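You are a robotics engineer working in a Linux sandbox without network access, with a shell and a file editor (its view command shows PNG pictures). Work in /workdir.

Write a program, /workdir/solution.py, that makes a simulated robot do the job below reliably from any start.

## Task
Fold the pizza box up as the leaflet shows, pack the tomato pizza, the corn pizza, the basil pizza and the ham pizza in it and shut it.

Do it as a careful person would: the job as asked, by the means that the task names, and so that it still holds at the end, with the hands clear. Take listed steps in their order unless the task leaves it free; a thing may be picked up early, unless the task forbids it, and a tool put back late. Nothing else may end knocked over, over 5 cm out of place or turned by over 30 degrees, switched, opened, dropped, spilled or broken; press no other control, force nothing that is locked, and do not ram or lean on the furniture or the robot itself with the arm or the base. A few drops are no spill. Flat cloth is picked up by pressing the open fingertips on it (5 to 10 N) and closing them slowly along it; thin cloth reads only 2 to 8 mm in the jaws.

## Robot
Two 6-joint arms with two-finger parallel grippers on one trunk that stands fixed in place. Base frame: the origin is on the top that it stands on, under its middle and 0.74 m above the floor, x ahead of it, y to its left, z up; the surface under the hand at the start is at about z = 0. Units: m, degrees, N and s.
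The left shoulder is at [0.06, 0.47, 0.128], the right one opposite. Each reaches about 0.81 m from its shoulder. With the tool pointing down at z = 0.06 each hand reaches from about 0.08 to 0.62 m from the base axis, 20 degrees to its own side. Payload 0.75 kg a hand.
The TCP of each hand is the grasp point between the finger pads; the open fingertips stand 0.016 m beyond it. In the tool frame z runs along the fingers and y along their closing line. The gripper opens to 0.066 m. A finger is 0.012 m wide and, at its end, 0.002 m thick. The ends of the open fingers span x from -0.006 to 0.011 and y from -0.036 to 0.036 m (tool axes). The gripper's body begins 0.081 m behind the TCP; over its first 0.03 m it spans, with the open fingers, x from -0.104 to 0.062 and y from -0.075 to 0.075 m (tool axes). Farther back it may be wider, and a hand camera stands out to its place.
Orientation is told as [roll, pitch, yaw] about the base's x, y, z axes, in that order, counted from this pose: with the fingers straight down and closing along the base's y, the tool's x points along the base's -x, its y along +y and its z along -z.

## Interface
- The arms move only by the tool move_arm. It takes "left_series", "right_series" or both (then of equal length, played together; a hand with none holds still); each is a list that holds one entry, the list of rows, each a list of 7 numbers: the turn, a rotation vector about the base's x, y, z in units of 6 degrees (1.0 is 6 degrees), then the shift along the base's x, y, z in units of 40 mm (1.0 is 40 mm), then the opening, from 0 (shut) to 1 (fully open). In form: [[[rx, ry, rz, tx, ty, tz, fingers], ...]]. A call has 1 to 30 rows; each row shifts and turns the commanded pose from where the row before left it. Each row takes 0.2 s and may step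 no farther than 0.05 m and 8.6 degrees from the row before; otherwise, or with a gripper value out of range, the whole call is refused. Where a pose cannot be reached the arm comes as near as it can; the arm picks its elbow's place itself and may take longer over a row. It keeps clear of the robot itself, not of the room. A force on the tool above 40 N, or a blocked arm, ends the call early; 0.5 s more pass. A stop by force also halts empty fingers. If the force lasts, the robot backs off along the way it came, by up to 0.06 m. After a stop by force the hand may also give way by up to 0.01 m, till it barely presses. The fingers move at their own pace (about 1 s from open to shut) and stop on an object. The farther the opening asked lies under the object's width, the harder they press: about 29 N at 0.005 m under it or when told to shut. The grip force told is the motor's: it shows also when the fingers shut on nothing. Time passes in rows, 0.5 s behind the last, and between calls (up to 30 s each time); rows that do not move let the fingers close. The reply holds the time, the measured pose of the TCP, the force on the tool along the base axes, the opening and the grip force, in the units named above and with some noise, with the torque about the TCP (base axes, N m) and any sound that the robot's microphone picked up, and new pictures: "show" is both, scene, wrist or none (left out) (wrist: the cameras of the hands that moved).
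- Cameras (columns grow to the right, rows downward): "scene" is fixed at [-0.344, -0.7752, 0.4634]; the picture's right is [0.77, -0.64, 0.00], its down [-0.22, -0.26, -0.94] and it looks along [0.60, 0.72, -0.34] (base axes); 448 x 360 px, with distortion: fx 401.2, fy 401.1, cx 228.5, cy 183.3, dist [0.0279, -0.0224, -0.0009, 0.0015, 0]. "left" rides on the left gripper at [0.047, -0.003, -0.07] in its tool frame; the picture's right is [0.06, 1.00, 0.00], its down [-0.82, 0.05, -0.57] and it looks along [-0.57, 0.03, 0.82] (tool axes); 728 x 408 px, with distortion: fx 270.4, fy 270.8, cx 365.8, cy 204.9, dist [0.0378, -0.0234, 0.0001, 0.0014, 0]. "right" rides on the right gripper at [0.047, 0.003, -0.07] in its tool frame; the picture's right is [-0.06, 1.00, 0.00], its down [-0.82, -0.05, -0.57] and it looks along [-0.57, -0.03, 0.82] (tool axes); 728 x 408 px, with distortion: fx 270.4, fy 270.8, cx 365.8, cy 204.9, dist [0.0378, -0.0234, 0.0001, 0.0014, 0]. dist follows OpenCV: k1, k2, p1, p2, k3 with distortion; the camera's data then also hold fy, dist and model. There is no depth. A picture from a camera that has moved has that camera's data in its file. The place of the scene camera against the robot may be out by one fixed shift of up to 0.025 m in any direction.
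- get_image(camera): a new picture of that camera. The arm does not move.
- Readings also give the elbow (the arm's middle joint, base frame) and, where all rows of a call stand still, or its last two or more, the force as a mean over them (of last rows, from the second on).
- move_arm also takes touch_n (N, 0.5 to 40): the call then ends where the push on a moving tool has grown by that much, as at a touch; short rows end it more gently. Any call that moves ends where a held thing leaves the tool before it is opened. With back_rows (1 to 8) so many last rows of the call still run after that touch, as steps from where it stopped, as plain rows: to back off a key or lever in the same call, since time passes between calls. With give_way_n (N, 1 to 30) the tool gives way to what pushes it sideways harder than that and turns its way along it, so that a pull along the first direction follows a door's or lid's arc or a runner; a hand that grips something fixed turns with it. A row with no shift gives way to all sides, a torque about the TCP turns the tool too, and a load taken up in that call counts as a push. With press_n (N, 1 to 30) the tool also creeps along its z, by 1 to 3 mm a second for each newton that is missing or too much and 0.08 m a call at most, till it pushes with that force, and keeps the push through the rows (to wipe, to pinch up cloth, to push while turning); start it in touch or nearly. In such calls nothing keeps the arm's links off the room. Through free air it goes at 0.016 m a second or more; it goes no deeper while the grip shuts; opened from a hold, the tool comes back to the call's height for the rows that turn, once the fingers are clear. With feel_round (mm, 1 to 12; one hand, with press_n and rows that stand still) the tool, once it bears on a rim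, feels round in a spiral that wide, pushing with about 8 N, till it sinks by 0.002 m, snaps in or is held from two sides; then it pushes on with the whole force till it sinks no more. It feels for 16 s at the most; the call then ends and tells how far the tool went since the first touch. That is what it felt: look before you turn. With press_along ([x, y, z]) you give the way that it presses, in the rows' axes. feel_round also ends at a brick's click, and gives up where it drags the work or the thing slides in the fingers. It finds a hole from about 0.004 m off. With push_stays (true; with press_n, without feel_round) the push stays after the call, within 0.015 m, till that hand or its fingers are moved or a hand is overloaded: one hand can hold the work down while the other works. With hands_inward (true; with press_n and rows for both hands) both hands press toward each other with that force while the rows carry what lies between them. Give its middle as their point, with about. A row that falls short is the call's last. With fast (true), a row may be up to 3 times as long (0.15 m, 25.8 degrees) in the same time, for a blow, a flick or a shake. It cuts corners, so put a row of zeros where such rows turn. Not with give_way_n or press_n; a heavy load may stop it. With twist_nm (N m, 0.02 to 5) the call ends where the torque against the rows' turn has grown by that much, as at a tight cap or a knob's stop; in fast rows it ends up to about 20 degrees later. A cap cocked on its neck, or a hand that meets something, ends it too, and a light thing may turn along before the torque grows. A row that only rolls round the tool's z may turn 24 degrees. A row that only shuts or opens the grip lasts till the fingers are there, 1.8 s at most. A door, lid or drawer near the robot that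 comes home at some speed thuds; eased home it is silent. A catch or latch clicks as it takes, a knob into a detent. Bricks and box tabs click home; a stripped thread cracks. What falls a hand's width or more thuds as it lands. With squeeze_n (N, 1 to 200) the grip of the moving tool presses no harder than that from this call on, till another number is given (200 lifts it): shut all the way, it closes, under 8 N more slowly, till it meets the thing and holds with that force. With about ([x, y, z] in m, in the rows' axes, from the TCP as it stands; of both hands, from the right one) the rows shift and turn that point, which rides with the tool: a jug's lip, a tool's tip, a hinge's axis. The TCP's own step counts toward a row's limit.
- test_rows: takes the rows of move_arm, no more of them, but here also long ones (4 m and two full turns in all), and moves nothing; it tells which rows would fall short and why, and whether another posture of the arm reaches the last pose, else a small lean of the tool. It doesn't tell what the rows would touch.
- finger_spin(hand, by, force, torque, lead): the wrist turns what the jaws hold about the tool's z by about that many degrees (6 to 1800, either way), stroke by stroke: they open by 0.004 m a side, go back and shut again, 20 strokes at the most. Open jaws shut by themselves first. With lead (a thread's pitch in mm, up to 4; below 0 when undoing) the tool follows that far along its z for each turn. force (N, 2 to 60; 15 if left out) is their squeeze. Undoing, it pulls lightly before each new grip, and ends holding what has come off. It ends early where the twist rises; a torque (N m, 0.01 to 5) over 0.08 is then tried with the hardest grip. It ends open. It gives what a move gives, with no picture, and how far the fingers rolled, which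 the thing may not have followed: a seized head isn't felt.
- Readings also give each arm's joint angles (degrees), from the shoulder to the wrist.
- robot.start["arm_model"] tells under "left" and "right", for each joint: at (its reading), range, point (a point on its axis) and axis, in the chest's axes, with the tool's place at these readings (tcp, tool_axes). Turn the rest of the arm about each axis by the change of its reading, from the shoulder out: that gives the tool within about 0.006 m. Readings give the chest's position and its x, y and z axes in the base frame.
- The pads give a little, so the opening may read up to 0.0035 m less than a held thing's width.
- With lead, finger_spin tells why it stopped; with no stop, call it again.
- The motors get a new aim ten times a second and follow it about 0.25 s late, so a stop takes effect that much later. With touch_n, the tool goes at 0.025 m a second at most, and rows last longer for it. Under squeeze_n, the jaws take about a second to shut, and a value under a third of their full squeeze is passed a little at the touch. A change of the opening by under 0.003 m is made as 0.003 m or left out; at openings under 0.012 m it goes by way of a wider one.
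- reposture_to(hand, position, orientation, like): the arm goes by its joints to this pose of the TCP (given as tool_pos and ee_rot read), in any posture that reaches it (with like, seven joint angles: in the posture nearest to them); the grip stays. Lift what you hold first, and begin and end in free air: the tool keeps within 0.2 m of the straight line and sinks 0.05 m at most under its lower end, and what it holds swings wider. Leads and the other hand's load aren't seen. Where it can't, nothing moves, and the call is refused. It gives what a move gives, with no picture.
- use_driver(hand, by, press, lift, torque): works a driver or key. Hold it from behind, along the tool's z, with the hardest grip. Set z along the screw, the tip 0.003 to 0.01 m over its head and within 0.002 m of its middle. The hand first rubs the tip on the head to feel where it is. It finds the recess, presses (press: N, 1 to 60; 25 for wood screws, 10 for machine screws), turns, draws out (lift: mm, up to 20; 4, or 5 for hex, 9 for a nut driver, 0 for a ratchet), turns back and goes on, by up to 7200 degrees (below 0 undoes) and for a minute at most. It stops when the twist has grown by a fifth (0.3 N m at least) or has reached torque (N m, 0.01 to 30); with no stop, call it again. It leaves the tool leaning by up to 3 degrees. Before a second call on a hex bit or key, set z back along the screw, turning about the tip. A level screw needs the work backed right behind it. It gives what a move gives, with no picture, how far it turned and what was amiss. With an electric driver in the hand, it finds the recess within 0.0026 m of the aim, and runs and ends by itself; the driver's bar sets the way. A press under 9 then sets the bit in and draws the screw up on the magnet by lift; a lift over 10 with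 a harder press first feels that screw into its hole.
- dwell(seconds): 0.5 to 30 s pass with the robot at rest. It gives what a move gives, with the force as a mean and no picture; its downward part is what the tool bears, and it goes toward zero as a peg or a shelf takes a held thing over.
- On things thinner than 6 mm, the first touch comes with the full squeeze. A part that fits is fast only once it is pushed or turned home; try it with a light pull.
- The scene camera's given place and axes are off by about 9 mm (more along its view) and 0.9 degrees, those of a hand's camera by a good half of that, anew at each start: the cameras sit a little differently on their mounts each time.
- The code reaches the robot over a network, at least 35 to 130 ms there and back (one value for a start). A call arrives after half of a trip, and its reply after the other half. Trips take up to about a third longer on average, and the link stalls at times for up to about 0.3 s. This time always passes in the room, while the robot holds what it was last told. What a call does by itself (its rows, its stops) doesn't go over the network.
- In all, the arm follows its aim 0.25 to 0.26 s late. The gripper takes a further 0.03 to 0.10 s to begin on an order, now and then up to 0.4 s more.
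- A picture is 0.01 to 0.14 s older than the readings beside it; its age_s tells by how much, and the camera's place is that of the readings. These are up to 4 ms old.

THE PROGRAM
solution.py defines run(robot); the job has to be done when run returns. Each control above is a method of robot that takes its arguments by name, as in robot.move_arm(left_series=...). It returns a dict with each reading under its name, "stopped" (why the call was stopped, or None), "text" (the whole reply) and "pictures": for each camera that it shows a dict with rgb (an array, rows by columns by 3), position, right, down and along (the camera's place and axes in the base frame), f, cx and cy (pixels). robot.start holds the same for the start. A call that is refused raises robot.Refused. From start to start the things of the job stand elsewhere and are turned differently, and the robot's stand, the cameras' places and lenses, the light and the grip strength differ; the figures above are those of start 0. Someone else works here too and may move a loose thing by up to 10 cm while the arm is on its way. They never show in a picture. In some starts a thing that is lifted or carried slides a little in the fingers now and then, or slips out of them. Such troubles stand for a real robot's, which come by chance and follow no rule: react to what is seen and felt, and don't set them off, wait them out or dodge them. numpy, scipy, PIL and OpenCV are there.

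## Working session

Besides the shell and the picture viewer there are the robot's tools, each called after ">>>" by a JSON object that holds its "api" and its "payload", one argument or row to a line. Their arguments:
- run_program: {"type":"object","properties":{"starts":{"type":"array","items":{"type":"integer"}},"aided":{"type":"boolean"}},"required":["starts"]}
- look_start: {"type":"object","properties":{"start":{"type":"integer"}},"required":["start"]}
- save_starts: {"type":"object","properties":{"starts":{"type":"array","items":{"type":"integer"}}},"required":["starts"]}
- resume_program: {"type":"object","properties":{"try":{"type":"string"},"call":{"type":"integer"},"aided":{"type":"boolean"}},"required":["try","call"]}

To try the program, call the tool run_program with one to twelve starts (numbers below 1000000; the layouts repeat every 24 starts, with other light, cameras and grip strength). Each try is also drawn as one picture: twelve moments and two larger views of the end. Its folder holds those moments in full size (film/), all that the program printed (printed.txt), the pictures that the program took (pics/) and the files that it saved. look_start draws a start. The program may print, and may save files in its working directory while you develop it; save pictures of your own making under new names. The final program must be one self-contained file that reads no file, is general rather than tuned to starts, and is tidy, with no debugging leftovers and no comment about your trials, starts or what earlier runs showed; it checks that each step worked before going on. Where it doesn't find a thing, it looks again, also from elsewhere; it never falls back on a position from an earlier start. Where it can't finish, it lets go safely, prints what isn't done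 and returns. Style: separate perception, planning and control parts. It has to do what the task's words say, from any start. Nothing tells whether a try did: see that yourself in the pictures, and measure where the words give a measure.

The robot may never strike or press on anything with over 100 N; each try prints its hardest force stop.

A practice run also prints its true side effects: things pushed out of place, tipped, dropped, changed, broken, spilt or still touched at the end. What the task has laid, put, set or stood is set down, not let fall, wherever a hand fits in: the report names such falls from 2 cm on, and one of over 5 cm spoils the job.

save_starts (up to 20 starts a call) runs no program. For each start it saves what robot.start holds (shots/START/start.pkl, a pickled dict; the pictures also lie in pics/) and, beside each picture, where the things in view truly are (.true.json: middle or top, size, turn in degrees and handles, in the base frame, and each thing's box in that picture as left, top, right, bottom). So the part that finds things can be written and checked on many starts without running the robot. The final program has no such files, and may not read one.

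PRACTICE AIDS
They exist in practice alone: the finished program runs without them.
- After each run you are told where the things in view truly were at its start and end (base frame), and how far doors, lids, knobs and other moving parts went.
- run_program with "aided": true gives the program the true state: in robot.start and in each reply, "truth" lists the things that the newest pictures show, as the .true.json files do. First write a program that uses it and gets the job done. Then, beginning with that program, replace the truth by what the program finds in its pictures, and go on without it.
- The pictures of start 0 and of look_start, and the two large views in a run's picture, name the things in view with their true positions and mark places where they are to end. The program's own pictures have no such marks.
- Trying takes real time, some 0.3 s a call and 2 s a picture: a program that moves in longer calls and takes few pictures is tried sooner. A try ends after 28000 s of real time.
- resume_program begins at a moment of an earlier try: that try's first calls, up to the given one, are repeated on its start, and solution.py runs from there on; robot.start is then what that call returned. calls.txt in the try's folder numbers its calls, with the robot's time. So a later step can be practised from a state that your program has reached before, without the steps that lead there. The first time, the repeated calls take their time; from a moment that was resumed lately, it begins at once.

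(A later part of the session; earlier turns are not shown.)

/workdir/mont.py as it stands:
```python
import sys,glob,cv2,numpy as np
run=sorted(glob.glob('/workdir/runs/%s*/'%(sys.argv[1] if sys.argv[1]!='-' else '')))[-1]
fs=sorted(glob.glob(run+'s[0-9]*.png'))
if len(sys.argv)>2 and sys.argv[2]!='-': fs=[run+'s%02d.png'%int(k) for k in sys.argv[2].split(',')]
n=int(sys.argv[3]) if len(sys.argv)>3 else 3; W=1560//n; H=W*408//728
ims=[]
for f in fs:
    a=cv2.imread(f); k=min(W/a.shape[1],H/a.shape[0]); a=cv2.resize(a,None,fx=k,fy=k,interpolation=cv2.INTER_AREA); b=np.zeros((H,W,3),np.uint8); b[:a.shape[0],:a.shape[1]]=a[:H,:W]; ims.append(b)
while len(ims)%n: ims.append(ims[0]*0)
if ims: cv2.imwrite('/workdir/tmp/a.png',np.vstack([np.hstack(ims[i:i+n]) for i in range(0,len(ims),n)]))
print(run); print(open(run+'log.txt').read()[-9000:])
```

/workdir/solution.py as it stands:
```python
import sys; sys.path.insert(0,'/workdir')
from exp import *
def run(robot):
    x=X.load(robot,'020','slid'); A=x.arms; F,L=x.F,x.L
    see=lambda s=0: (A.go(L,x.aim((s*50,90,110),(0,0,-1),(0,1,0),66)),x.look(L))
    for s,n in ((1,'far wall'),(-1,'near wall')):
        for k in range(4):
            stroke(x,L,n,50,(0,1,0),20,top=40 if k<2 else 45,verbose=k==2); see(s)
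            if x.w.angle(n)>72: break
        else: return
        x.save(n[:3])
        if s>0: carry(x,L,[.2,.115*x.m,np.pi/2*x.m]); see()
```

>>> {"api": "resume_program", "payload": {
  "try": "runs/020_start0",
  "call": 35,
  "aided": true
}}

```text
start 0: the program ran to its end; ended at 273 s after 135 calls; force stops 0; side effects: none; picture: runs/022_start0/film.png
truly, at the start (base frame, m): pizza box middle [0.188, 0.071, 0.002], turned 29.0 degrees; tomato pizza middle [0.112, -0.203, 0.021], turned -85.0 degrees; pizza box inside top [0.187, 0.072, 0.003], turned 29.0 degrees; corn pizza middle [0.115, -0.297, 0.021], turned -2.0 degrees; basil pizza middle [0.219, -0.292, 0.021], turned 94.0 degrees; ham pizza middle [0.215, -0.198, 0.021], turned 179.0 degrees; pizza box right lid wing middle [0.164, 0.322, 0.002], turned to 0.0 degrees (shut 90.0, open 0.0); wooden serving board middle [0.165, -0.247, 0.006], turned -88.0 degrees; pizza box right back ear middle [0.229, 0.227, 0.002], turned to 0.0 degrees (shut 90.0, open 0.0); leaflet middle [0.462, 0.102, 0.133], turned -88.0 degrees
truly, at the end (base frame, m): pizza box middle [0.136, 0.113, 0.002], turned 28.0 degrees; tomato pizza middle [0.112, -0.203, 0.021], turned -85.0 degrees; pizza box inside top [0.136, 0.115, 0.003], turned 28.0 degrees; corn pizza middle [0.115, -0.297, 0.021], turned -2.0 degrees; basil pizza middle [0.219, -0.292, 0.021], turned 94.0 degrees; ham pizza middle [0.215, -0.198, 0.021], turned 179.0 degrees; pizza box back wall middle [0.082, 0.216, 0.002], turned to 0.0 degrees (shut 90.0, open 0.0); pizza box right back ear middle [0.179, 0.267, 0.013], turned to 0.1 degrees (shut 90.0, open 0.0); pizza box left back ear middle [-0.016,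 0.164, 0.002], turned to 0.5 degrees (shut 90.0, open 0.0); pizza box right side middle [0.233, 0.164, 0.013], turned to 25.9 degrees (shut 90.0, open 0.0); pizza box lid middle [0.03, 0.315, 0.002], turned to -0.0 degrees (shut 90.0, open 0.0); wooden serving board middle [0.165, -0.247, 0.006], turned -88.0 degrees; pizza box left side middle [0.038, 0.061, 0.002], turned to 0.1 degrees (shut 90.0, open 0.0); pizza box right lid wing middle [0.119, 0.365, 0.002], turned to 0.3 degrees (shut 90.0, open 0.0); pizza box left lid wing middle [-0.061, 0.271, 0.002], turned to 0.0 degrees (shut 90.0, open 0.0); pizza box front wall middle [0.191, 0.01, 0.002], turned to 0.1 degrees (shut 90.0, open 0.0)
truly, parts that move: pizza box right lid wing turns from 90 (shut) to 0 (open) degrees: 0 at the start, 0 to 0.3 on the way, 0.3 at the end; pizza box right back ear turns from 90 (shut) to 0 (open) degrees: 0 at the start, 0 to 0.2 on the way, 0.1 at the end; pizza box back wall turns from 90 (shut) to 0 (open) degrees: -0 at the start, -0 to 0.2 on the way, 0 at the end; pizza box left back ear turns from 90 (shut) to 0 (open) degrees: 0.1 at the start, 0.1 to 0.5 on the way, 0.5 at the end; pizza box lid turns from 90 (shut) to 0 (open) degrees: 0 at the start, -0.1 to 0 on the way, -0 at the end; pizza box left side turns from 90 (shut) to 0 (open) degrees: 0.1 at the start, 0 to 0.5 on the way, 0.1 at the end; pizza box right side turns from 90 (shut) to 0 (open) degrees: 0 at the start, 0 to 54.4 on the way, 25.9 at the end; pizza box left lid wing turns from 90 (shut) to 0 (open) degrees: 0 at the start, 0 to 0 on the way, 0 at the end
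```

```bash
cd /workdir; python3 mont.py - - 5
```

```text
/workdir/runs/022_start0/
   down in [-10.6  -3.5   6.3] out [55.4 -4.3  3. ] w 66.1 0.0 Fz 1.3 yaw -0.7
   closed in [-9.3 -0.   2.6] out [50.6 -0.2 -0.3] w 60.0 2.1 Fz 10.0 yaw -0.2
   sq in [-8.9  0.1  2.6] out [48.9 -0.2  3.2] w 57.8 7.5 Fz 14.1 yaw -0.3
   top in [-8.2  1.5  2.9] out [-3.7  1.6  6.4] w 5.7 0.2 Fz 28.6 yaw 1.8
   snap 0 top {} box [-1.8 -2.   0.5] -0.4 tilt 0
   most 130
   look 1 look 150/222 [147.4 105.4] 28.6 box [-1.1 -1.   0.5] -0.6 tilt 0 {'far wall': (1, None)}
   down in [-9.1 -4.2  7.1] out [56.5 -4.3  3.6] w 65.7 0.1 Fz 1.3 yaw -0.1
   closed in [-9.   1.2  2.9] out [51.   1.  -0.2] w 60.0 0.2 Fz 2.7 yaw -0.3
   sq in [-8.6  1.1  2.6] out [49.9  0.7  3. ] w 58.5 7.8 Fz 11.5 yaw -0.3
   top in [-9.   1.9  3.1] out [-4.2  2.1  6.8] w 6.1 0.0 Fz 23.5 yaw 2.1
   snap 2 top {'far wall': 3} box [-1.9 -0.5  0.5] -0.6 tilt 0
   most 130
   look 3 look 145/220 [147.6 105.3] 28.8 box [-1.2 -0.8  0.5] -0.8 tilt 0 {'far wall': (4, 3)}
   down in [-9.9 -3.2  5.5] out [55.7 -3.6  2.2] w 65.7 0.0 Fz 1.2 yaw -0.3
   closed in [-9.6  1.1  2.9] out [50.7  0.6 -0. ] w 60.4 0.3 Fz 4.4 yaw -0.4
   sq in [-8.9  1.5  2.7] out [50.   1.   2.9] w 58.9 7.2 Fz 12.2 yaw -0.5
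   10 in [-8.3  1.5  2.7] out [48.2  1.5 12.9] w 57.4 7.3 Fz 13.7 yaw 0.1
   20 in [-8.3  1.7  2.8] out [44.6  1.9 21.7] w 56.2 8.4 Fz 20.5 yaw 0.2
   30 in [-7.5  1.1  3. ] out [40.   2.1 29.4] w 54.3 7.1 Fz 23.7 yaw 1.3
   40 in [-6.6  0.7  3. ] out [34.4  2.3 35.6] w 52.4 6.9 Fz 25.7 yaw 2.0
   45 in [-6.3  0.5  3.4] out [31.5  2.2 38.7] w 51.7 7.6 Fz 27.5 yaw 2.0
   close in [-6.2  0.5  3.4] out [31.4  2.2 38.8] w 51.7 6.4 Fz 29.1 yaw 2.0
   top in [-6.2  0.5  3.4] out [31.4  2.2 38.8] w 51.7 6.4 Fz 29.1 yaw 2.0
   snap 4 top {'far wall': 54} box [-2.5 -1.2  0.5] 0.2 tilt 0
   most 71
   look 5 look 73/196 [146.8 104.1] 29.1 box [-0.7  0.3  0.5] -0.1 tilt 0 {'far wall': (114, 29)}
== checkpoint far call 95
grip L tip [89.3 24.2 17.9] err [ 2.3  4.2 -2.1] [0.3 0.  0.1] w 0.0 21.9 force [-0.7 -0.2  1.9]
moved L tip [138.9 -38.2  20.1] err [1.3 3.  0.1] [0.3 0.  0.2] w 0.0 22.0 force [-0.5  0.9  1.2]
   look 6 look 8/219 [195.1 117. ] 0.5 box [-69.2 -12.4   0.5] 27.5 tilt 0 {'far wall': (118, 26)}
   down in [-9.9 -5.2  5.6] out [55.8 -5.2  2.3] w 65.7 0.1 Fz 2.0 yaw -0.0
   closed in [-6.7 -4.1  5.1] out [53.3 -4.3  2.3] w 60.0 1.0 Fz 7.6 yaw 0.1
   sq in [ 1.  -2.1  2.3] out [51.9 -2.3  3.2] w 50.9 0.0 Fz 8.7 yaw 0.2
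   top in [-1.9 -1.6  3.3] out [ 4.7 -1.3  8.5] w 8.4 0.0 Fz 26.2 yaw -2.3
   snap 7 top {'far wall': 26} box [-64.2 -10.5   0.5] 27.5 tilt 0
   most 128
   look 8 look 10/192 [196.8 114.4] -0.4 box [-60.8  -5.8   0.5] 28.4 tilt 0 {'near wall': (14, None), 'far wall': (123, 26)}
   down in [-10.9   0.4   3.4] out [54.8  0.4  2.3] w 65.7 0.0 Fz 9.2 yaw -0.0
   sq in [-10.4   1.8   2.3] out [50.4  0.9  2.3] w 60.8 2.7 Fz 22.1 yaw 0.8
   top in [-10.6   1.    3.4] out [-1.6  1.2 10.4] w 11.4 0.0 Fz 21.4 yaw -1.4
   snap 9 top {'far wall': 26} box [-60.8  -6.8   0.5] 28.4 tilt 0
   most 125
   look 10 look 23/237 [171.7 126.6] 15.3 box [-40.   -7.3   0.5] 12.7 tilt 0 {'near wall': (27, None), 'far wall': (118, 26)}
   down in [-13.9  -1.6   4.3] out [52.2 -1.8  3.4] w 66.1 0.0 Fz -0.2 yaw 0.1
   sq in [-11.4  -0.2   2.5] out [46.  -0.8  2.6] w 57.4 3.9 Fz 15.2 yaw 0.6
   10 in [-11.2  -0.    2.6] out [36.7  0.3 10.9] w 48.6 0.2 Fz 7.9 yaw -0.3
   20 in [-11.9   1.4   2.8] out [26.8  2.1 16.3] w 41.0 0.1 Fz 17.5 yaw -1.0
   30 in [-11.9   1.3   3.2] out [15.8  2.2 18.2] w 31.5 0.1 Fz 18.4 yaw -1.5
   40 in [-12.1   1.1   3.6] out [ 4.1  1.8 16.1] w 20.5 0.0 Fz 21.3 yaw -1.9
   45 in [-12.2   1.1   3.6] out [-5.8  1.4  9.5] w 8.7 0.1 Fz 22.8 yaw -2.0
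   top in [-12.2   1.1   3.6] out [-5.8  1.4  9.5] w 8.7 0.1 Fz 22.8 yaw -2.0
   snap 11 top {'far wall': 26} box [-39.5  -5.4   0.5] 12.7 tilt 0
   most 136
   look 12 look 24/246 [167.8 125.7] 12.9 box [-35.3  -7.    0.5] 15.1 tilt 0 {'near wall': (22, None), 'far wall': (120, 26)}
   down in [-11.8  -4.    6.8] out [53.6 -4.1  5.7] w 65.4 0.2 Fz 0.1 yaw 0.1
   sq in [-7.6 -0.2  2.1] out [50.5 -0.9  2.2] w 58.1 3.5 Fz 15.4 yaw 0.7
   top in [-9.2  1.5  3.5] out [-3.3  1.7  8.9] w 8.0 0.1 Fz 23.4 yaw -1.9
   snap 13 top {'far wall': 26} box [-33.8  -5.3   0.5] 15.1 tilt 0
   most 135
   look 14 look 17/184 [166.4 126.1] 11.1 box [-32.4  -7.    0.5] 16.9 tilt 0 {'near wall': (3, None), 'far wall': (120, 26)}
```

```bash
cd /workdir && ls -la && ls src runs tmp && wc -l src/*.py dev.py exp.py solution.py mont.py && cat src/a_geometry.py src/a_model.py
```

```text
total 72
drwxr-xr-x  9 agent agent 4096 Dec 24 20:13 .
drwxr-xr-x 22 root  root  4096 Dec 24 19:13 ..
drwxr-xr-x  2 agent agent 4096 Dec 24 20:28 __pycache__
-rw-r--r--  1 agent agent 5270 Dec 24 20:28 dev.py
-rw-r--r--  1 agent agent 3251 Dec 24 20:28 exp.py
-rw-r--r--  1 agent agent 2778 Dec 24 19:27 lib0.py
-rw-r--r--  1 agent agent  924 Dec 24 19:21 main.py
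-rw-r--r--  1 agent agent  749 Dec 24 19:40 mont.py
drwxr-xr-x  2 agent agent 4096 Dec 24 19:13 pics
drwxr-xr-x 28 agent agent 4096 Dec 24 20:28 runs
drwxr-xr-x 26 agent agent 4096 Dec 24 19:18 shots
-rw-r--r--  1 agent agent  514 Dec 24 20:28 solution.py
drwxr-xr-x  2 agent agent 4096 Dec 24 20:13 src
drwxr-xr-x  3 agent agent 4096 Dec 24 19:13 start0
drwxr-xr-x  2 agent agent 4096 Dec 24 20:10 tmp
-rw-r--r--  1 agent agent 5293 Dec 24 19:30 vis0.py
runs:
002_start1
004_start0
005_start0
005_start15
006_start14
006_start3
006_start4
006_start9
007_start21
007_start4
008_start19
009_start19
009_start8
010_start4
011_start4
012_start4
013_start4
014_start4
015_start4
016_start4
017_start4
018_start0
019_start0
020_start0
021_start0
022_start0

src:
a_geometry.py
a_model.py
b_perception.py
d_control.py

tmp:
a.png
b.png
f.py
fing.py
fr.py
fr2.py
fr3.py
fr4.py
geo.py
kin.pkl
kin.py
kin2.py
l.py
l2.py
lay.py
r.py
scenes0.png
scenes1.png
survey.py
  128 src/a_geometry.py
  105 src/a_model.py
  253 src/b_perception.py
  154 src/d_control.py
   74 dev.py
   44 exp.py
   12 solution.py
   11 mont.py
  781 total
import cv2
import numpy as np
from scipy.optimize import least_squares

MM = 0.001
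UP = np.array([0.0, 0.0, 1.0])


# =============================================================== geometry and arm model

def unit(v):
    v = np.asarray(v, float)
    return v / np.linalg.norm(v, axis=-1, keepdims=True)


def rot(vec):
    """Rotation matrix of a rotation vector."""
    return cv2.Rodrigues(np.asarray(vec, float))[0]


def rotvec(mat):
    """Rotation vector of a rotation matrix, exact for small angles too."""
    v = np.array([mat[2, 1] - mat[1, 2], mat[0, 2] - mat[2, 0], mat[1, 0] - mat[0, 1]]) / 2
    sine, cosine = np.linalg.norm(v), (np.trace(mat) - 1) / 2
    if sine < 1e-6:
        return v if cosine > 0 else cv2.Rodrigues(mat)[0].ravel()
    return v * np.arctan2(sine, cosine) / sine


def turn(axis, degrees):
    return rot(unit(axis) * np.radians(degrees))


def nearest_rotation(mat):
    u, _, vt = np.linalg.svd(np.asarray(mat, float))
    return u @ vt


def from_rpy(rpy):
    """Tool axes (as columns) of a roll, pitch, yaw reading."""
    return (turn(UP, rpy[2]) @ turn([0, 1, 0], rpy[1]) @ turn([1, 0, 0], rpy[0])
            @ np.diag([-1.0, 1.0, -1.0]))


def to_rpy(axes):
    m = axes @ np.diag([-1.0, 1.0, -1.0])
    return np.degrees([np.arctan2(m[2, 1], m[2, 2]), -np.arcsin(m[2, 0]), np.arctan2(m[1, 0], m[0, 0])])


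def tool_axes(fingers, camera_side):
    """Tool axes with the fingers along one direction and the camera toward another."""
    z = unit(fingers)
    x = unit(np.asarray(camera_side, float) - z * np.dot(camera_side, z))
    return np.column_stack([x, np.cross(z, x), z])


class Unfinished(Exception):
    """A step that cannot be completed."""


class ArmModel:
    """Kinematics of one arm, with the corrections that the pictures have shown."""

    JOINTS = [0, 1, 3, 4, 5, 6]
    TIP = np.array([4.0, 0.0, 16.0]) * MM       # middle of the fingertips from the TCP, tool axes
    LINK_MASS = np.array([0.8, 0.32, 0.41, 0.11, 0.65])

    def __init__(self, model, chest):
        self.zero = np.radians(model["at"])[self.JOINTS]
        self.limits = np.radians(model["range"])[self.JOINTS]
        self.points = np.array(model["point"])[self.JOINTS] + chest
        self.axes = unit(np.array(model["axis"])[self.JOINTS])
        self.tcp = np.array(model["tcp"]) + chest
        self.tcp_axes = nearest_rotation(np.array(model["tool_axes"]).T)
        self.shoulder = self.points[1]
        self.correction = np.zeros(12)          # joint offsets, tip shift, tip turn

    def chain(self, q):
        """TCP, tool axes, joint axes and joint points as the motors would read them."""
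        m, t, axes, points = np.eye(3), np.zeros(3), [], []
        for axis, point, angle in zip(self.axes, self.points, q - self.zero):
            axes.append(m @ axis)
            points.append(m @ point + t)
            step = rot(axis * angle)
            t = t + m @ (point - step @ point)
            m = m @ step
        return m @ self.tcp + t, m @ self.tcp_axes, np.array(axes), np.array(points)

    def solve(self, position, axes, q):
        """Joint angles near q for a TCP pose, and whether they reach it."""
        q = np.array(q, float)
        for _ in range(40):
            p, m, ax, pt = self.chain(q)
            miss = np.r_[position - p, 0.2 * rotvec(axes @ m.T)]
            if np.abs(miss).max() < 1e-5:
                return q, True
            jac = np.r_[np.cross(ax, p - pt).T, 0.2 * ax.T]
            step = np.linalg.solve(jac.T @ jac + 1e-6 * np.eye(6), jac.T @ miss)
            step *= min(1.0, 0.4 / np.abs(step).max())
            q = np.clip(q + step, self.limits[:, 0] + 0.04, self.limits[:, 1] - 0.04)
        return q, False

    def tip(self, q, correction=None):
        """True pose of the fingertips' middle at the joint readings q."""
        c = self.correction if correction is None else correction
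        p, m, _, _ = self.chain(q + c[:6])
        return p + m @ (self.TIP + c[6:9]), m @ rot(c[9:])

    def reach(self, position, axes, q):
        """Joint readings at which the fingertips truly have this pose."""
        c = self.correction
        m = axes @ rot(-c[9:])
        q, ok = self.solve(position - m @ (self.TIP + c[6:9]), m, q + c[:6])
        return q - c[:6], ok

    def weight_torque(self, q):
        p, m, ax, pt = self.chain(q)
        centres = np.vstack([(pt[1:4] + pt[2:5]) / 2, pt[5], p - 0.11 * m[:, 2] - 0.01 * m[:, 0]])
        torque = np.zeros(6)
        for j in range(1, 6):
            lever = self.LINK_MASS[j - 1:] @ (centres[j - 1:] - pt[j])
            torque[j] = np.cross(lever, -9.81 * UP) @ ax[j]
        return torque

    def force_torque(self, q, force, lever):
        """Joint torques that make a point, lever along the closing line, push with this force."""
        p, m, ax, pt = self.chain(q)
        return np.cross(ax, p + m @ (self.TIP + [0, lever, 0]) - pt) @ force


# =============================================================== the box's model

def box_panels():
    """name: (parent, crease's middle, outward direction, convex outline) of the flat blank, in mm.

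    The box's frame has x away from the robot's mast, y toward the lid and z up."""
    both = lambda half: half + [(-x, y) for x, y in half[::-1]]
    panels = {
        "base": (None, (0, 0), (1, 0), both([(86.5, -91.5), (86.5, 91.5)])),
        "front wall": ("base", (0, -91.5), (0, -1), both([(87, -141.5), (87, -91.5)])),
        "wall top": ("front wall", (0, -141.5), (0, -1), both([(84, -148.5), (84, -141.5)])),
        "inner wall": ("wall top", (0, -148.5), (0, -1), both([(81, -198), (84, -148.5)])),
        "back wall": ("base", (0, 91.5), (0, 1), both([(87, 91.5), (87, 141.5)])),
        "lid": ("back wall", (0, 141.5), (0, 1), both([(82, 141.5), (82, 314.7)])),
        "lid flap": ("lid", (0, 314.7), (0, 1), both([(77.5, 314.7), (65.5, 356.5)])),
    }
    for side, s in (("near", -1), ("far", 1)):
        mirrored = lambda outline: [(s * x, y) for x, y in outline]
        panels[f"{side} wall"] = ("base", (s * 86.5, 0), (s, 0),
                                  mirrored([(86.5, -88), (136.5, -88), (136.5, 88), (86.5, 88)]))
        panels[f"{side} front ear"] = (f"{side} wall", (s * 112, -88), (0, -1), mirrored(
            [(89.5, -88), (89.5, -149), (124.5, -149), (134.5, -129), (134.5, -88)]))
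        panels[f"{side} back ear"] = (f"{side} wall", (s * 112, 88), (0, 1), mirrored(
            [(89.5, 88), (134.5, 88), (134.5, 125), (125, 144.5), (89.5, 144.5)]))
        panels[f"{side} wing"] = ("lid", (s * 82, 230), (s, 0), mirrored(
            [(82, 146), (96, 152), (110, 166), (123.7, 192), (123.7, 292), (82, 308)]))
    return panels


def edge_samples(panels, card):
    """Points on both faces' outlines of all panels: panel number, flat place and direction."""
    samples = []
    for number, (_, _, _, outline) in enumerate(panels.values()):
        corners = np.array(outline, float) * MM
        for a, b in zip(corners, np.roll(corners, -1, 0)):
            length = np.linalg.norm(b - a)
            for s in np.arange(3 * MM, length - 2 * MM, 4 * MM):
                point = a + (b - a) * s / length
                on_tab = point[1] < -197 * MM and 28 * MM < abs(point[0]) < 67 * MM
                samples += [(number, [*point, z], [*unit(b - a), 0]) for z in (0, card) if not on_tab]
    return [np.array(column) for column in zip(*samples)]


class Box:
    """The blank as the leaflet draws it."""

    CARD = 3 * MM
    PANELS = box_panels()
    NAMES = list(PANELS)
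    EDGE_PANEL, EDGE_POINT, EDGE_ALONG = edge_samples(PANELS, CARD)


def box_frame(place):
    """Origin and axes of the box from its middle and the heading of its lid."""
    x, y, heading = place
    toward_lid = np.array([np.cos(heading), np.sin(heading), 0.0])
    across = np.cross(toward_lid, UP)
    return np.array([x, y, 0.0]), np.column_stack([across * np.sign(across[0]), toward_lid, UP])


def panel_poses(angles, frame):
    """For each panel the matrix and shift that take its flat points to the base frame."""
    mats, shifts = [], []
    for (parent, middle, outward, _), angle in zip(Box.PANELS.values(), angles):
        if parent is None:
            shift, mat = frame
        else:
            k = Box.NAMES.index(parent)
            hinge = np.array([middle[0] * MM, middle[1] * MM, Box.CARD / 2])
            fold = rot(np.array([outward[1], -outward[0], 0]) * angle)
            mat, shift = mats[k] @ fold, shifts[k] + mats[k] @ (hinge - fold @ hinge)
        mats.append(mat)
        shifts.append(shift)
    return np.array(mats), np.array(shifts)


def carried(poses, panel, flat):
    return np.einsum("nij,nj->ni", poses[0][panel], flat) + poses[1][panel]


def borne_by(name):
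    """Marks the panel of this name and those that hang on it."""
    marks = np.zeros(len(Box.NAMES), bool)
    for k, (panel, (parent, *_)) in enumerate(Box.PANELS.items()):
        marks[k] = panel == name or (parent is not None and marks[Box.NAMES.index(parent)])
    return marks


def box_covers(poses, eye, points, which=None):
    """Whether the rays from the eye through the points meet the card (of the marked panels)."""
    covered = np.zeros(len(points), bool)
    for k, (mat, shift, (_, _, _, outline)) in enumerate(zip(*poses, Box.PANELS.values())):
        if which is not None and not which[k]:
            continue
        start, rays = (eye - shift) @ mat, (points - eye) @ mat
        corners = np.array(outline) * MM
        inward = (np.roll(corners, -1, 0) - corners)[:, ::-1] * [-1, 1]
        inward *= np.sign(((corners.mean(0) - corners) * inward).sum(1))[:, None]
        for z in np.linspace(0, Box.CARD, 3):
            far = (z - start[2]) / (rays[:, 2] + 1e-12)
            hit = start[:2] + rays[:, :2] * far[:, None]
            covered |= (far > 0) & (hit @ inward.T >= (corners * inward).sum(1)).all(1)
    return covered
```

```bash
cd /workdir && cat src/b_perception.py
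```

```text
# =============================================================== perception

class View:
    """A picture with the lens and the pose of its camera (axes: right, down, along as columns)."""

    def __init__(self, picture):
        self.rgb = np.asarray(picture["rgb"])
        self.position = np.array(picture["position"], float)
        self.axes = nearest_rotation(np.column_stack([picture[k] for k in ("right", "down", "along")]))
        self.focal = np.array([picture["f"], picture.get("fy", picture["f"])], float)
        self.centre = np.array([picture["cx"], picture["cy"]], float)
        self.dist = np.array(picture.get("dist", np.zeros(5)), float)
        self.soft = cv2.GaussianBlur(self.rgb.astype(np.float32), (0, 0), 0.7)

    def at(self, position, axes):
        view = object.__new__(View)
        vars(view).update(vars(self), position=position, axes=axes)
        return view

    def nudged(self, change):
        """The view turned by change[:3] about its own place and shifted by change[3:]."""
        return self.at(self.position + change[3:], rot(change[:3]) @ self.axes)

    def project(self, points):
        local = (points - self.position) @ self.axes
        depth = np.maximum(local[..., 2], 1e-3)
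        x, y = local[..., 0] / depth, local[..., 1] / depth
        k1, k2, p1, p2, k3 = self.dist
        r2 = np.minimum(x * x + y * y, 3.0)
        gain = 1 + r2 * (k1 + r2 * (k2 + r2 * k3))
        u = x * gain + 2 * p1 * x * y + p2 * (r2 + 2 * x * x)
        v = y * gain + p1 * (r2 + 2 * y * y) + 2 * p2 * x * y
        pixels = np.stack([u, v], -1) * self.focal + self.centre
        return np.where(((r2 < 3.0) & (depth > 5e-3))[..., None], pixels, -1e4)

    def rays(self, pixels):
        """Directions of the rays through pixels, scaled to a depth of one."""
        matrix = np.array([[self.focal[0], 0, self.centre[0]], [0, self.focal[1], self.centre[1]], [0, 0, 1]])
        flat = cv2.undistortPoints(np.asarray(pixels, float).reshape(-1, 1, 2), matrix, self.dist)[:, 0]
        return np.column_stack([flat, np.ones(len(flat))]) @ self.axes.T

    def sample(self, pixels, image=None):
        pixels = pixels.astype(np.float32)
        return cv2.remap(self.soft if image is None else image, pixels[..., 0], pixels[..., 1],
                         cv2.INTER_LINEAR, borderValue=(np.nan,) * 3)

    def across(self, points, along, outward):
        """Pixels of edge points, and the unit normals of their edges in the picture."""
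        pixels = self.project(points)
        tangent = self.project(points + 0.2 * MM * along) - pixels
        normal = tangent[:, ::-1] * [-1, 1] / (np.linalg.norm(tangent, axis=1, keepdims=True) + 1e-12)
        side = ((self.project(points + 0.2 * MM * outward) - pixels) * normal).sum(1)
        return pixels, normal * np.where(side < 0, -1, 1)[:, None]


def peak_offsets(strength, offsets):
    """Sub-pixel place and height of the highest peak in each row."""
    strength = np.clip(np.nan_to_num(strength), 0, None)
    near = np.abs(offsets[None] - offsets[strength.argmax(1)][:, None]) <= 1.5
    weight = near * strength ** 2
    return (weight * offsets).sum(1) / (weight.sum(1) + 1e-12), strength.max(1)


# Outline of a finger as its own camera sees it: from the tip's middle, tool axes, fingers shut.
FINGER_EDGE = np.array([[12.53, 16.77, -40], [4.93, 0.1, -1.6], [-4.93, -0.25, -2.4], [-19.04, 3.67, -40]]) * MM


def fit_mount(shots):
    """Pose of a hand's camera from the fingertips, out of [(view in tip axes, opening)]."""
    points, along = [], []
    for k, (first, last, count) in enumerate(((0.3, 0.95, 14), (0.25, 0.75, 6), (0.05, 0.7, 14))):
        edge = FINGER_EDGE[k + 1] - FINGER_EDGE[k]
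        points += [FINGER_EDGE[k] + share * edge for share in np.linspace(first, last, count)]
        along += [unit(edge)] * count
    points, along, change = np.array(points), np.array(along), np.zeros(6)
    outward = np.array([[1, 0, 1]] * 14 + [[0, -1, 0]] * 6 + [[0, -1, 0]] * 14, float)
    for reach in (35, 25, 15, 8, 4, 3, 3):
        found = []
        for view, opening in shots:
            for side in (1, -1):
                flip = np.array([1, side, 1])
                edge = (points + [0, opening / 2, 0]) * flip
                pixels, normal = view.nudged(change).across(edge, along * flip, outward * flip)
                offsets = np.arange(-reach, reach + 0.1, 0.25)
                red = view.sample(pixels[:, None] + normal[:, None] * offsets[:, None])[..., 0]
                shift, height = peak_offsets((red[:, 4:] - red[:, :-4]) * (red[:, :-4] < 110), offsets[2:-2])
                keep = height > 6
                found.append((view, edge[keep], (pixels + normal * shift[:, None])[keep], normal[keep]))

        def misses(x):
            return np.concatenate([((v.nudged(x).project(p) - t) * n).sum(1) for v, p, t, n in found]
                                  + [x / np.array([20, 20, 20, 12, 12, 12]) / MM])
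        change = least_squares(misses, change, loss="soft_l1", f_scale=0.5, x_scale=MM).x
    view = shots[0][0].nudged(change)
    return (view.position, view.axes), np.mean(np.abs(misses(change)[:-6]) < 0.8)


def brownness(rgb):
    return (rgb[..., 0] - rgb[..., 2]) / (rgb.sum(-1) + 12)


def card_map(view):
    """1 where the picture shows card, -1 where it shows something pale, 0 where it is too dark to tell."""
    brown, light = brownness(view.soft), view.soft.mean(-1)
    return ((brown > 0.11) & (light > 40)).astype(np.float32) - ((brown < 0.08) & (light > 85))


def scan_crease(view, frame, angles, name, believed, doubt):
    """The angle of one crease at which its panels cover the most card and the least table."""
    k, moving, angles = Box.NAMES.index(name), borne_by(name), angles.copy()
    marks = card_map(view)[::3, ::3]
    rows, columns = np.nonzero(marks)
    points, marks = view.position + view.rays(np.column_stack([columns, rows]) * 3), marks[rows, columns]
    poses = panel_poses(angles, frame)
    hinge = carried(poses, [k], np.array([[*Box.PANELS[name][1], 0]]) * MM)[0] - view.position
    near = np.linalg.norm(np.cross(unit(points - view.position), hinge), axis=1) < 0.26
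    keep = near & ~box_covers(poses, view.position, points, ~moving)
    trials, scores = np.radians(np.arange(0, 150, 3.0)), []
    for angles[k] in trials:
        scores.append(marks[keep][box_covers(panel_poses(angles, frame), view.position, points[keep], moving)].sum())
    scores = np.array(scores) - 12 * np.log1p(((trials - believed) / doubt) ** 2)
    return trials[scores.argmax()]


def box_edges(view, frame, angles):
    """Samples of the box's silhouette: panel, flat place, pixel and outward normal in the picture."""
    poses = panel_poses(angles, frame)
    panel, flat, along = Box.EDGE_PANEL, Box.EDGE_POINT, Box.EDGE_ALONG
    points = carried(poses, panel, flat)
    tangent = np.einsum("nij,nj->ni", poses[0][panel], along)
    sight = points - view.position
    sideways = np.cross(tangent, unit(sight))
    height, width = view.rgb.shape[:2]
    pixels = view.project(points)
    keep = ((np.linalg.norm(sideways, axis=1) > 0.2) & (pixels > 4).all(1) & (pixels < [width - 5, height - 5]).all(1))
    panel, flat, points, tangent, sideways = (a[keep] for a in (panel, flat, points, tangent, sideways))
    sideways = unit(sideways)
    covered = lambda mm: box_covers(poses, view.position, points + sideways * mm * MM)
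    left, right = covered(0.3), covered(-0.3)
    sideways *= np.where(left, -1, 1)[:, None]
    keep = (left != right) & ~covered(1.5) & ~covered(4.0)
    return (panel[keep], flat[keep], *view.across(points[keep], tangent[keep], sideways[keep]))


def edge_strength(view, pixels, normal, reach):
    """How much each offset along the normals looks like a step from card to table."""
    offsets = np.arange(-reach - 4, reach + 4.1, 0.5)
    rgb = view.sample(pixels[:, None] + normal[:, None] * offsets[:, None])
    brown, light = brownness(rgb), rgb.mean(-1)
    good = (brown[:, :-12] > 0.11) & (brown[:, 12:] < 0.08) & (light[:, 12:] > 70) & (light[:, :-12] > 40)
    return np.nan_to_num((brown[:, 4:-8] - brown[:, 8:-4]) * good), offsets[6:-6]


class World:
    """Kalman filter over both arms' corrections, the box's place and its creases' angles."""

    ARM_DOUBT = np.r_[np.radians([1.0, 0.6, 0.6, 3.0, 1.5, 1.5]), [0.7 * MM] * 3, np.radians([0.4] * 3)]
    VIEW_DOUBT = np.r_[np.radians([0.15] * 3), [0.6 * MM] * 3]
    SLOTS = {"left": slice(0, 12), "right": slice(12, 24)}
    PLACE = slice(24, 27)
    CREASES = slice(27, None)

    def __init__(self, hands):
        self.models = {name: hand.model for name, hand in hands.items()}
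        self.state = np.zeros(27 + len(Box.NAMES))
        self.doubt = np.diag(np.r_[self.ARM_DOUBT, self.ARM_DOUBT, np.full(3 + len(Box.NAMES), 1e-4)] ** 2)

    def frame(self):
        return box_frame(self.state[self.PLACE])

    def angle(self, name):
        return float(np.degrees(self.state[27 + Box.NAMES.index(name)]))

    def expect(self, name, degrees, doubt):
        """Sets what a crease is believed to stand at."""
        k = 27 + Box.NAMES.index(name)
        self.doubt[k, :] = self.doubt[:, k] = 0
        self.state[k], self.doubt[k, k] = np.radians(degrees), np.radians(doubt) ** 2

    def loosen(self, shift, degrees):
        """The box may have moved by this much."""
        self.doubt[self.PLACE, self.PLACE] += np.diag([shift, shift, np.radians(degrees)]) ** 2

    def camera(self, hand, state):
        """Pose of a hand's camera, carried along as if the box stood at the present estimate."""
        position, axes = hand.model.tip(hand.q, state[self.SLOTS[hand.name]])
        position, axes = position + axes @ hand.mount[0], axes @ hand.mount[1]
        back = rot(UP * (self.state[26] - state[26]))
        return back @ (position - [*state[24:26], 0]) + [*self.state[24:26], 0], back @ axes

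    def view(self, hand, picture):
        return View(picture).at(*self.camera(hand, self.state))

    def observe(self, hand, picture, reach=20):
        """Updates the state from one picture; returns for each panel how many samples fit and how many are due."""
        view = self.view(hand, picture)
        doubts = np.sqrt(np.diag(self.doubt)[self.CREASES])
        unsure = [name for name, doubt in zip(Box.NAMES, doubts) if doubt > np.radians(6)]
        start = np.zeros(6 + len(Box.NAMES))
        if unsure:
            fit = self.fit(hand, view, start, (reach, 10, 5), np.any([borne_by(name) for name in unsure], 0))
            if fit is None:
                return None
            start, reach = fit[0], 10
            for name in unsure:
                k = Box.NAMES.index(name)
                angle = scan_crease(view.nudged(start[:6]), self.frame(), self.state[self.CREASES], name,
                                    self.state[27 + k], doubts[k])
                self.expect(name, np.degrees(angle), np.degrees(doubts[k]))
        fit = self.fit(hand, view, start, (reach, reach / 2, 5, 3, 3))
        if fit is None:
            return None
        change, link, prior, seen, counts = fit
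        gain = self.doubt @ link.T @ prior
        self.state = self.state + gain @ change
        self.doubt = self.doubt - gain @ (np.linalg.inv(prior) - np.linalg.inv(prior + seen)) @ gain.T
        for name, model in self.models.items():
            model.correction = self.state[self.SLOTS[name]].copy()
        return counts

    def fit(self, hand, view, change, reaches, skipped=None):
        """The change of the view and of the creases that lays the box's silhouette on the picture's."""
        frame, angles = self.frame(), self.state[self.CREASES]
        link = np.zeros((len(change), len(self.state)))
        link[6:, self.CREASES] = np.eye(len(angles))
        for k in range(27):
            position, axes = self.camera(hand, self.state + 1e-5 * np.eye(len(self.state))[k])
            link[:6, k] = np.r_[rotvec(axes @ view.axes.T), position - view.position] / 1e-5
        prior = np.linalg.inv(link @ self.doubt @ link.T + np.diag(np.r_[self.VIEW_DOUBT, 0 * angles] ** 2))
        for reach in reaches:
            due, flat, pixels, normal = box_edges(view.nudged(change[:6]), frame, angles + change[6:])
            if len(due) < 12:
                return None
            shift, height = peak_offsets(*edge_strength(view, pixels, normal, reach))
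            ok = (height > 0.03) & (True if skipped is None else ~skipped[due])
            if ok.sum() < 12:
                return None
            panel, flat, target, normal = due[ok], flat[ok], (pixels + normal * shift[:, None])[ok], normal[ok]

            def misses(x):
                points = carried(panel_poses(angles + x[6:], frame), panel, flat)
                return ((view.nudged(x[:6]).project(points) - target) * normal).sum(1)
            miss = misses(change)
            jac = np.column_stack([(misses(change + 1e-5 * e) - miss) / 1e-5 for e in np.eye(len(change))])
            for k in range(5):
                weight = 0.7 / (1 + (miss / (reach if k < 2 else max(0.5, reach / 8))) ** 2)
                seen = jac.T @ (jac * weight[:, None])
                change = change - np.linalg.solve(seen + prior, jac.T @ (weight * miss) + prior @ change)
                miss = misses(change)
        count = lambda panels: np.bincount(panels, minlength=len(angles))
        return change, link, prior, seen, (count(panel[np.abs(miss) < 1.5]), count(due))
```

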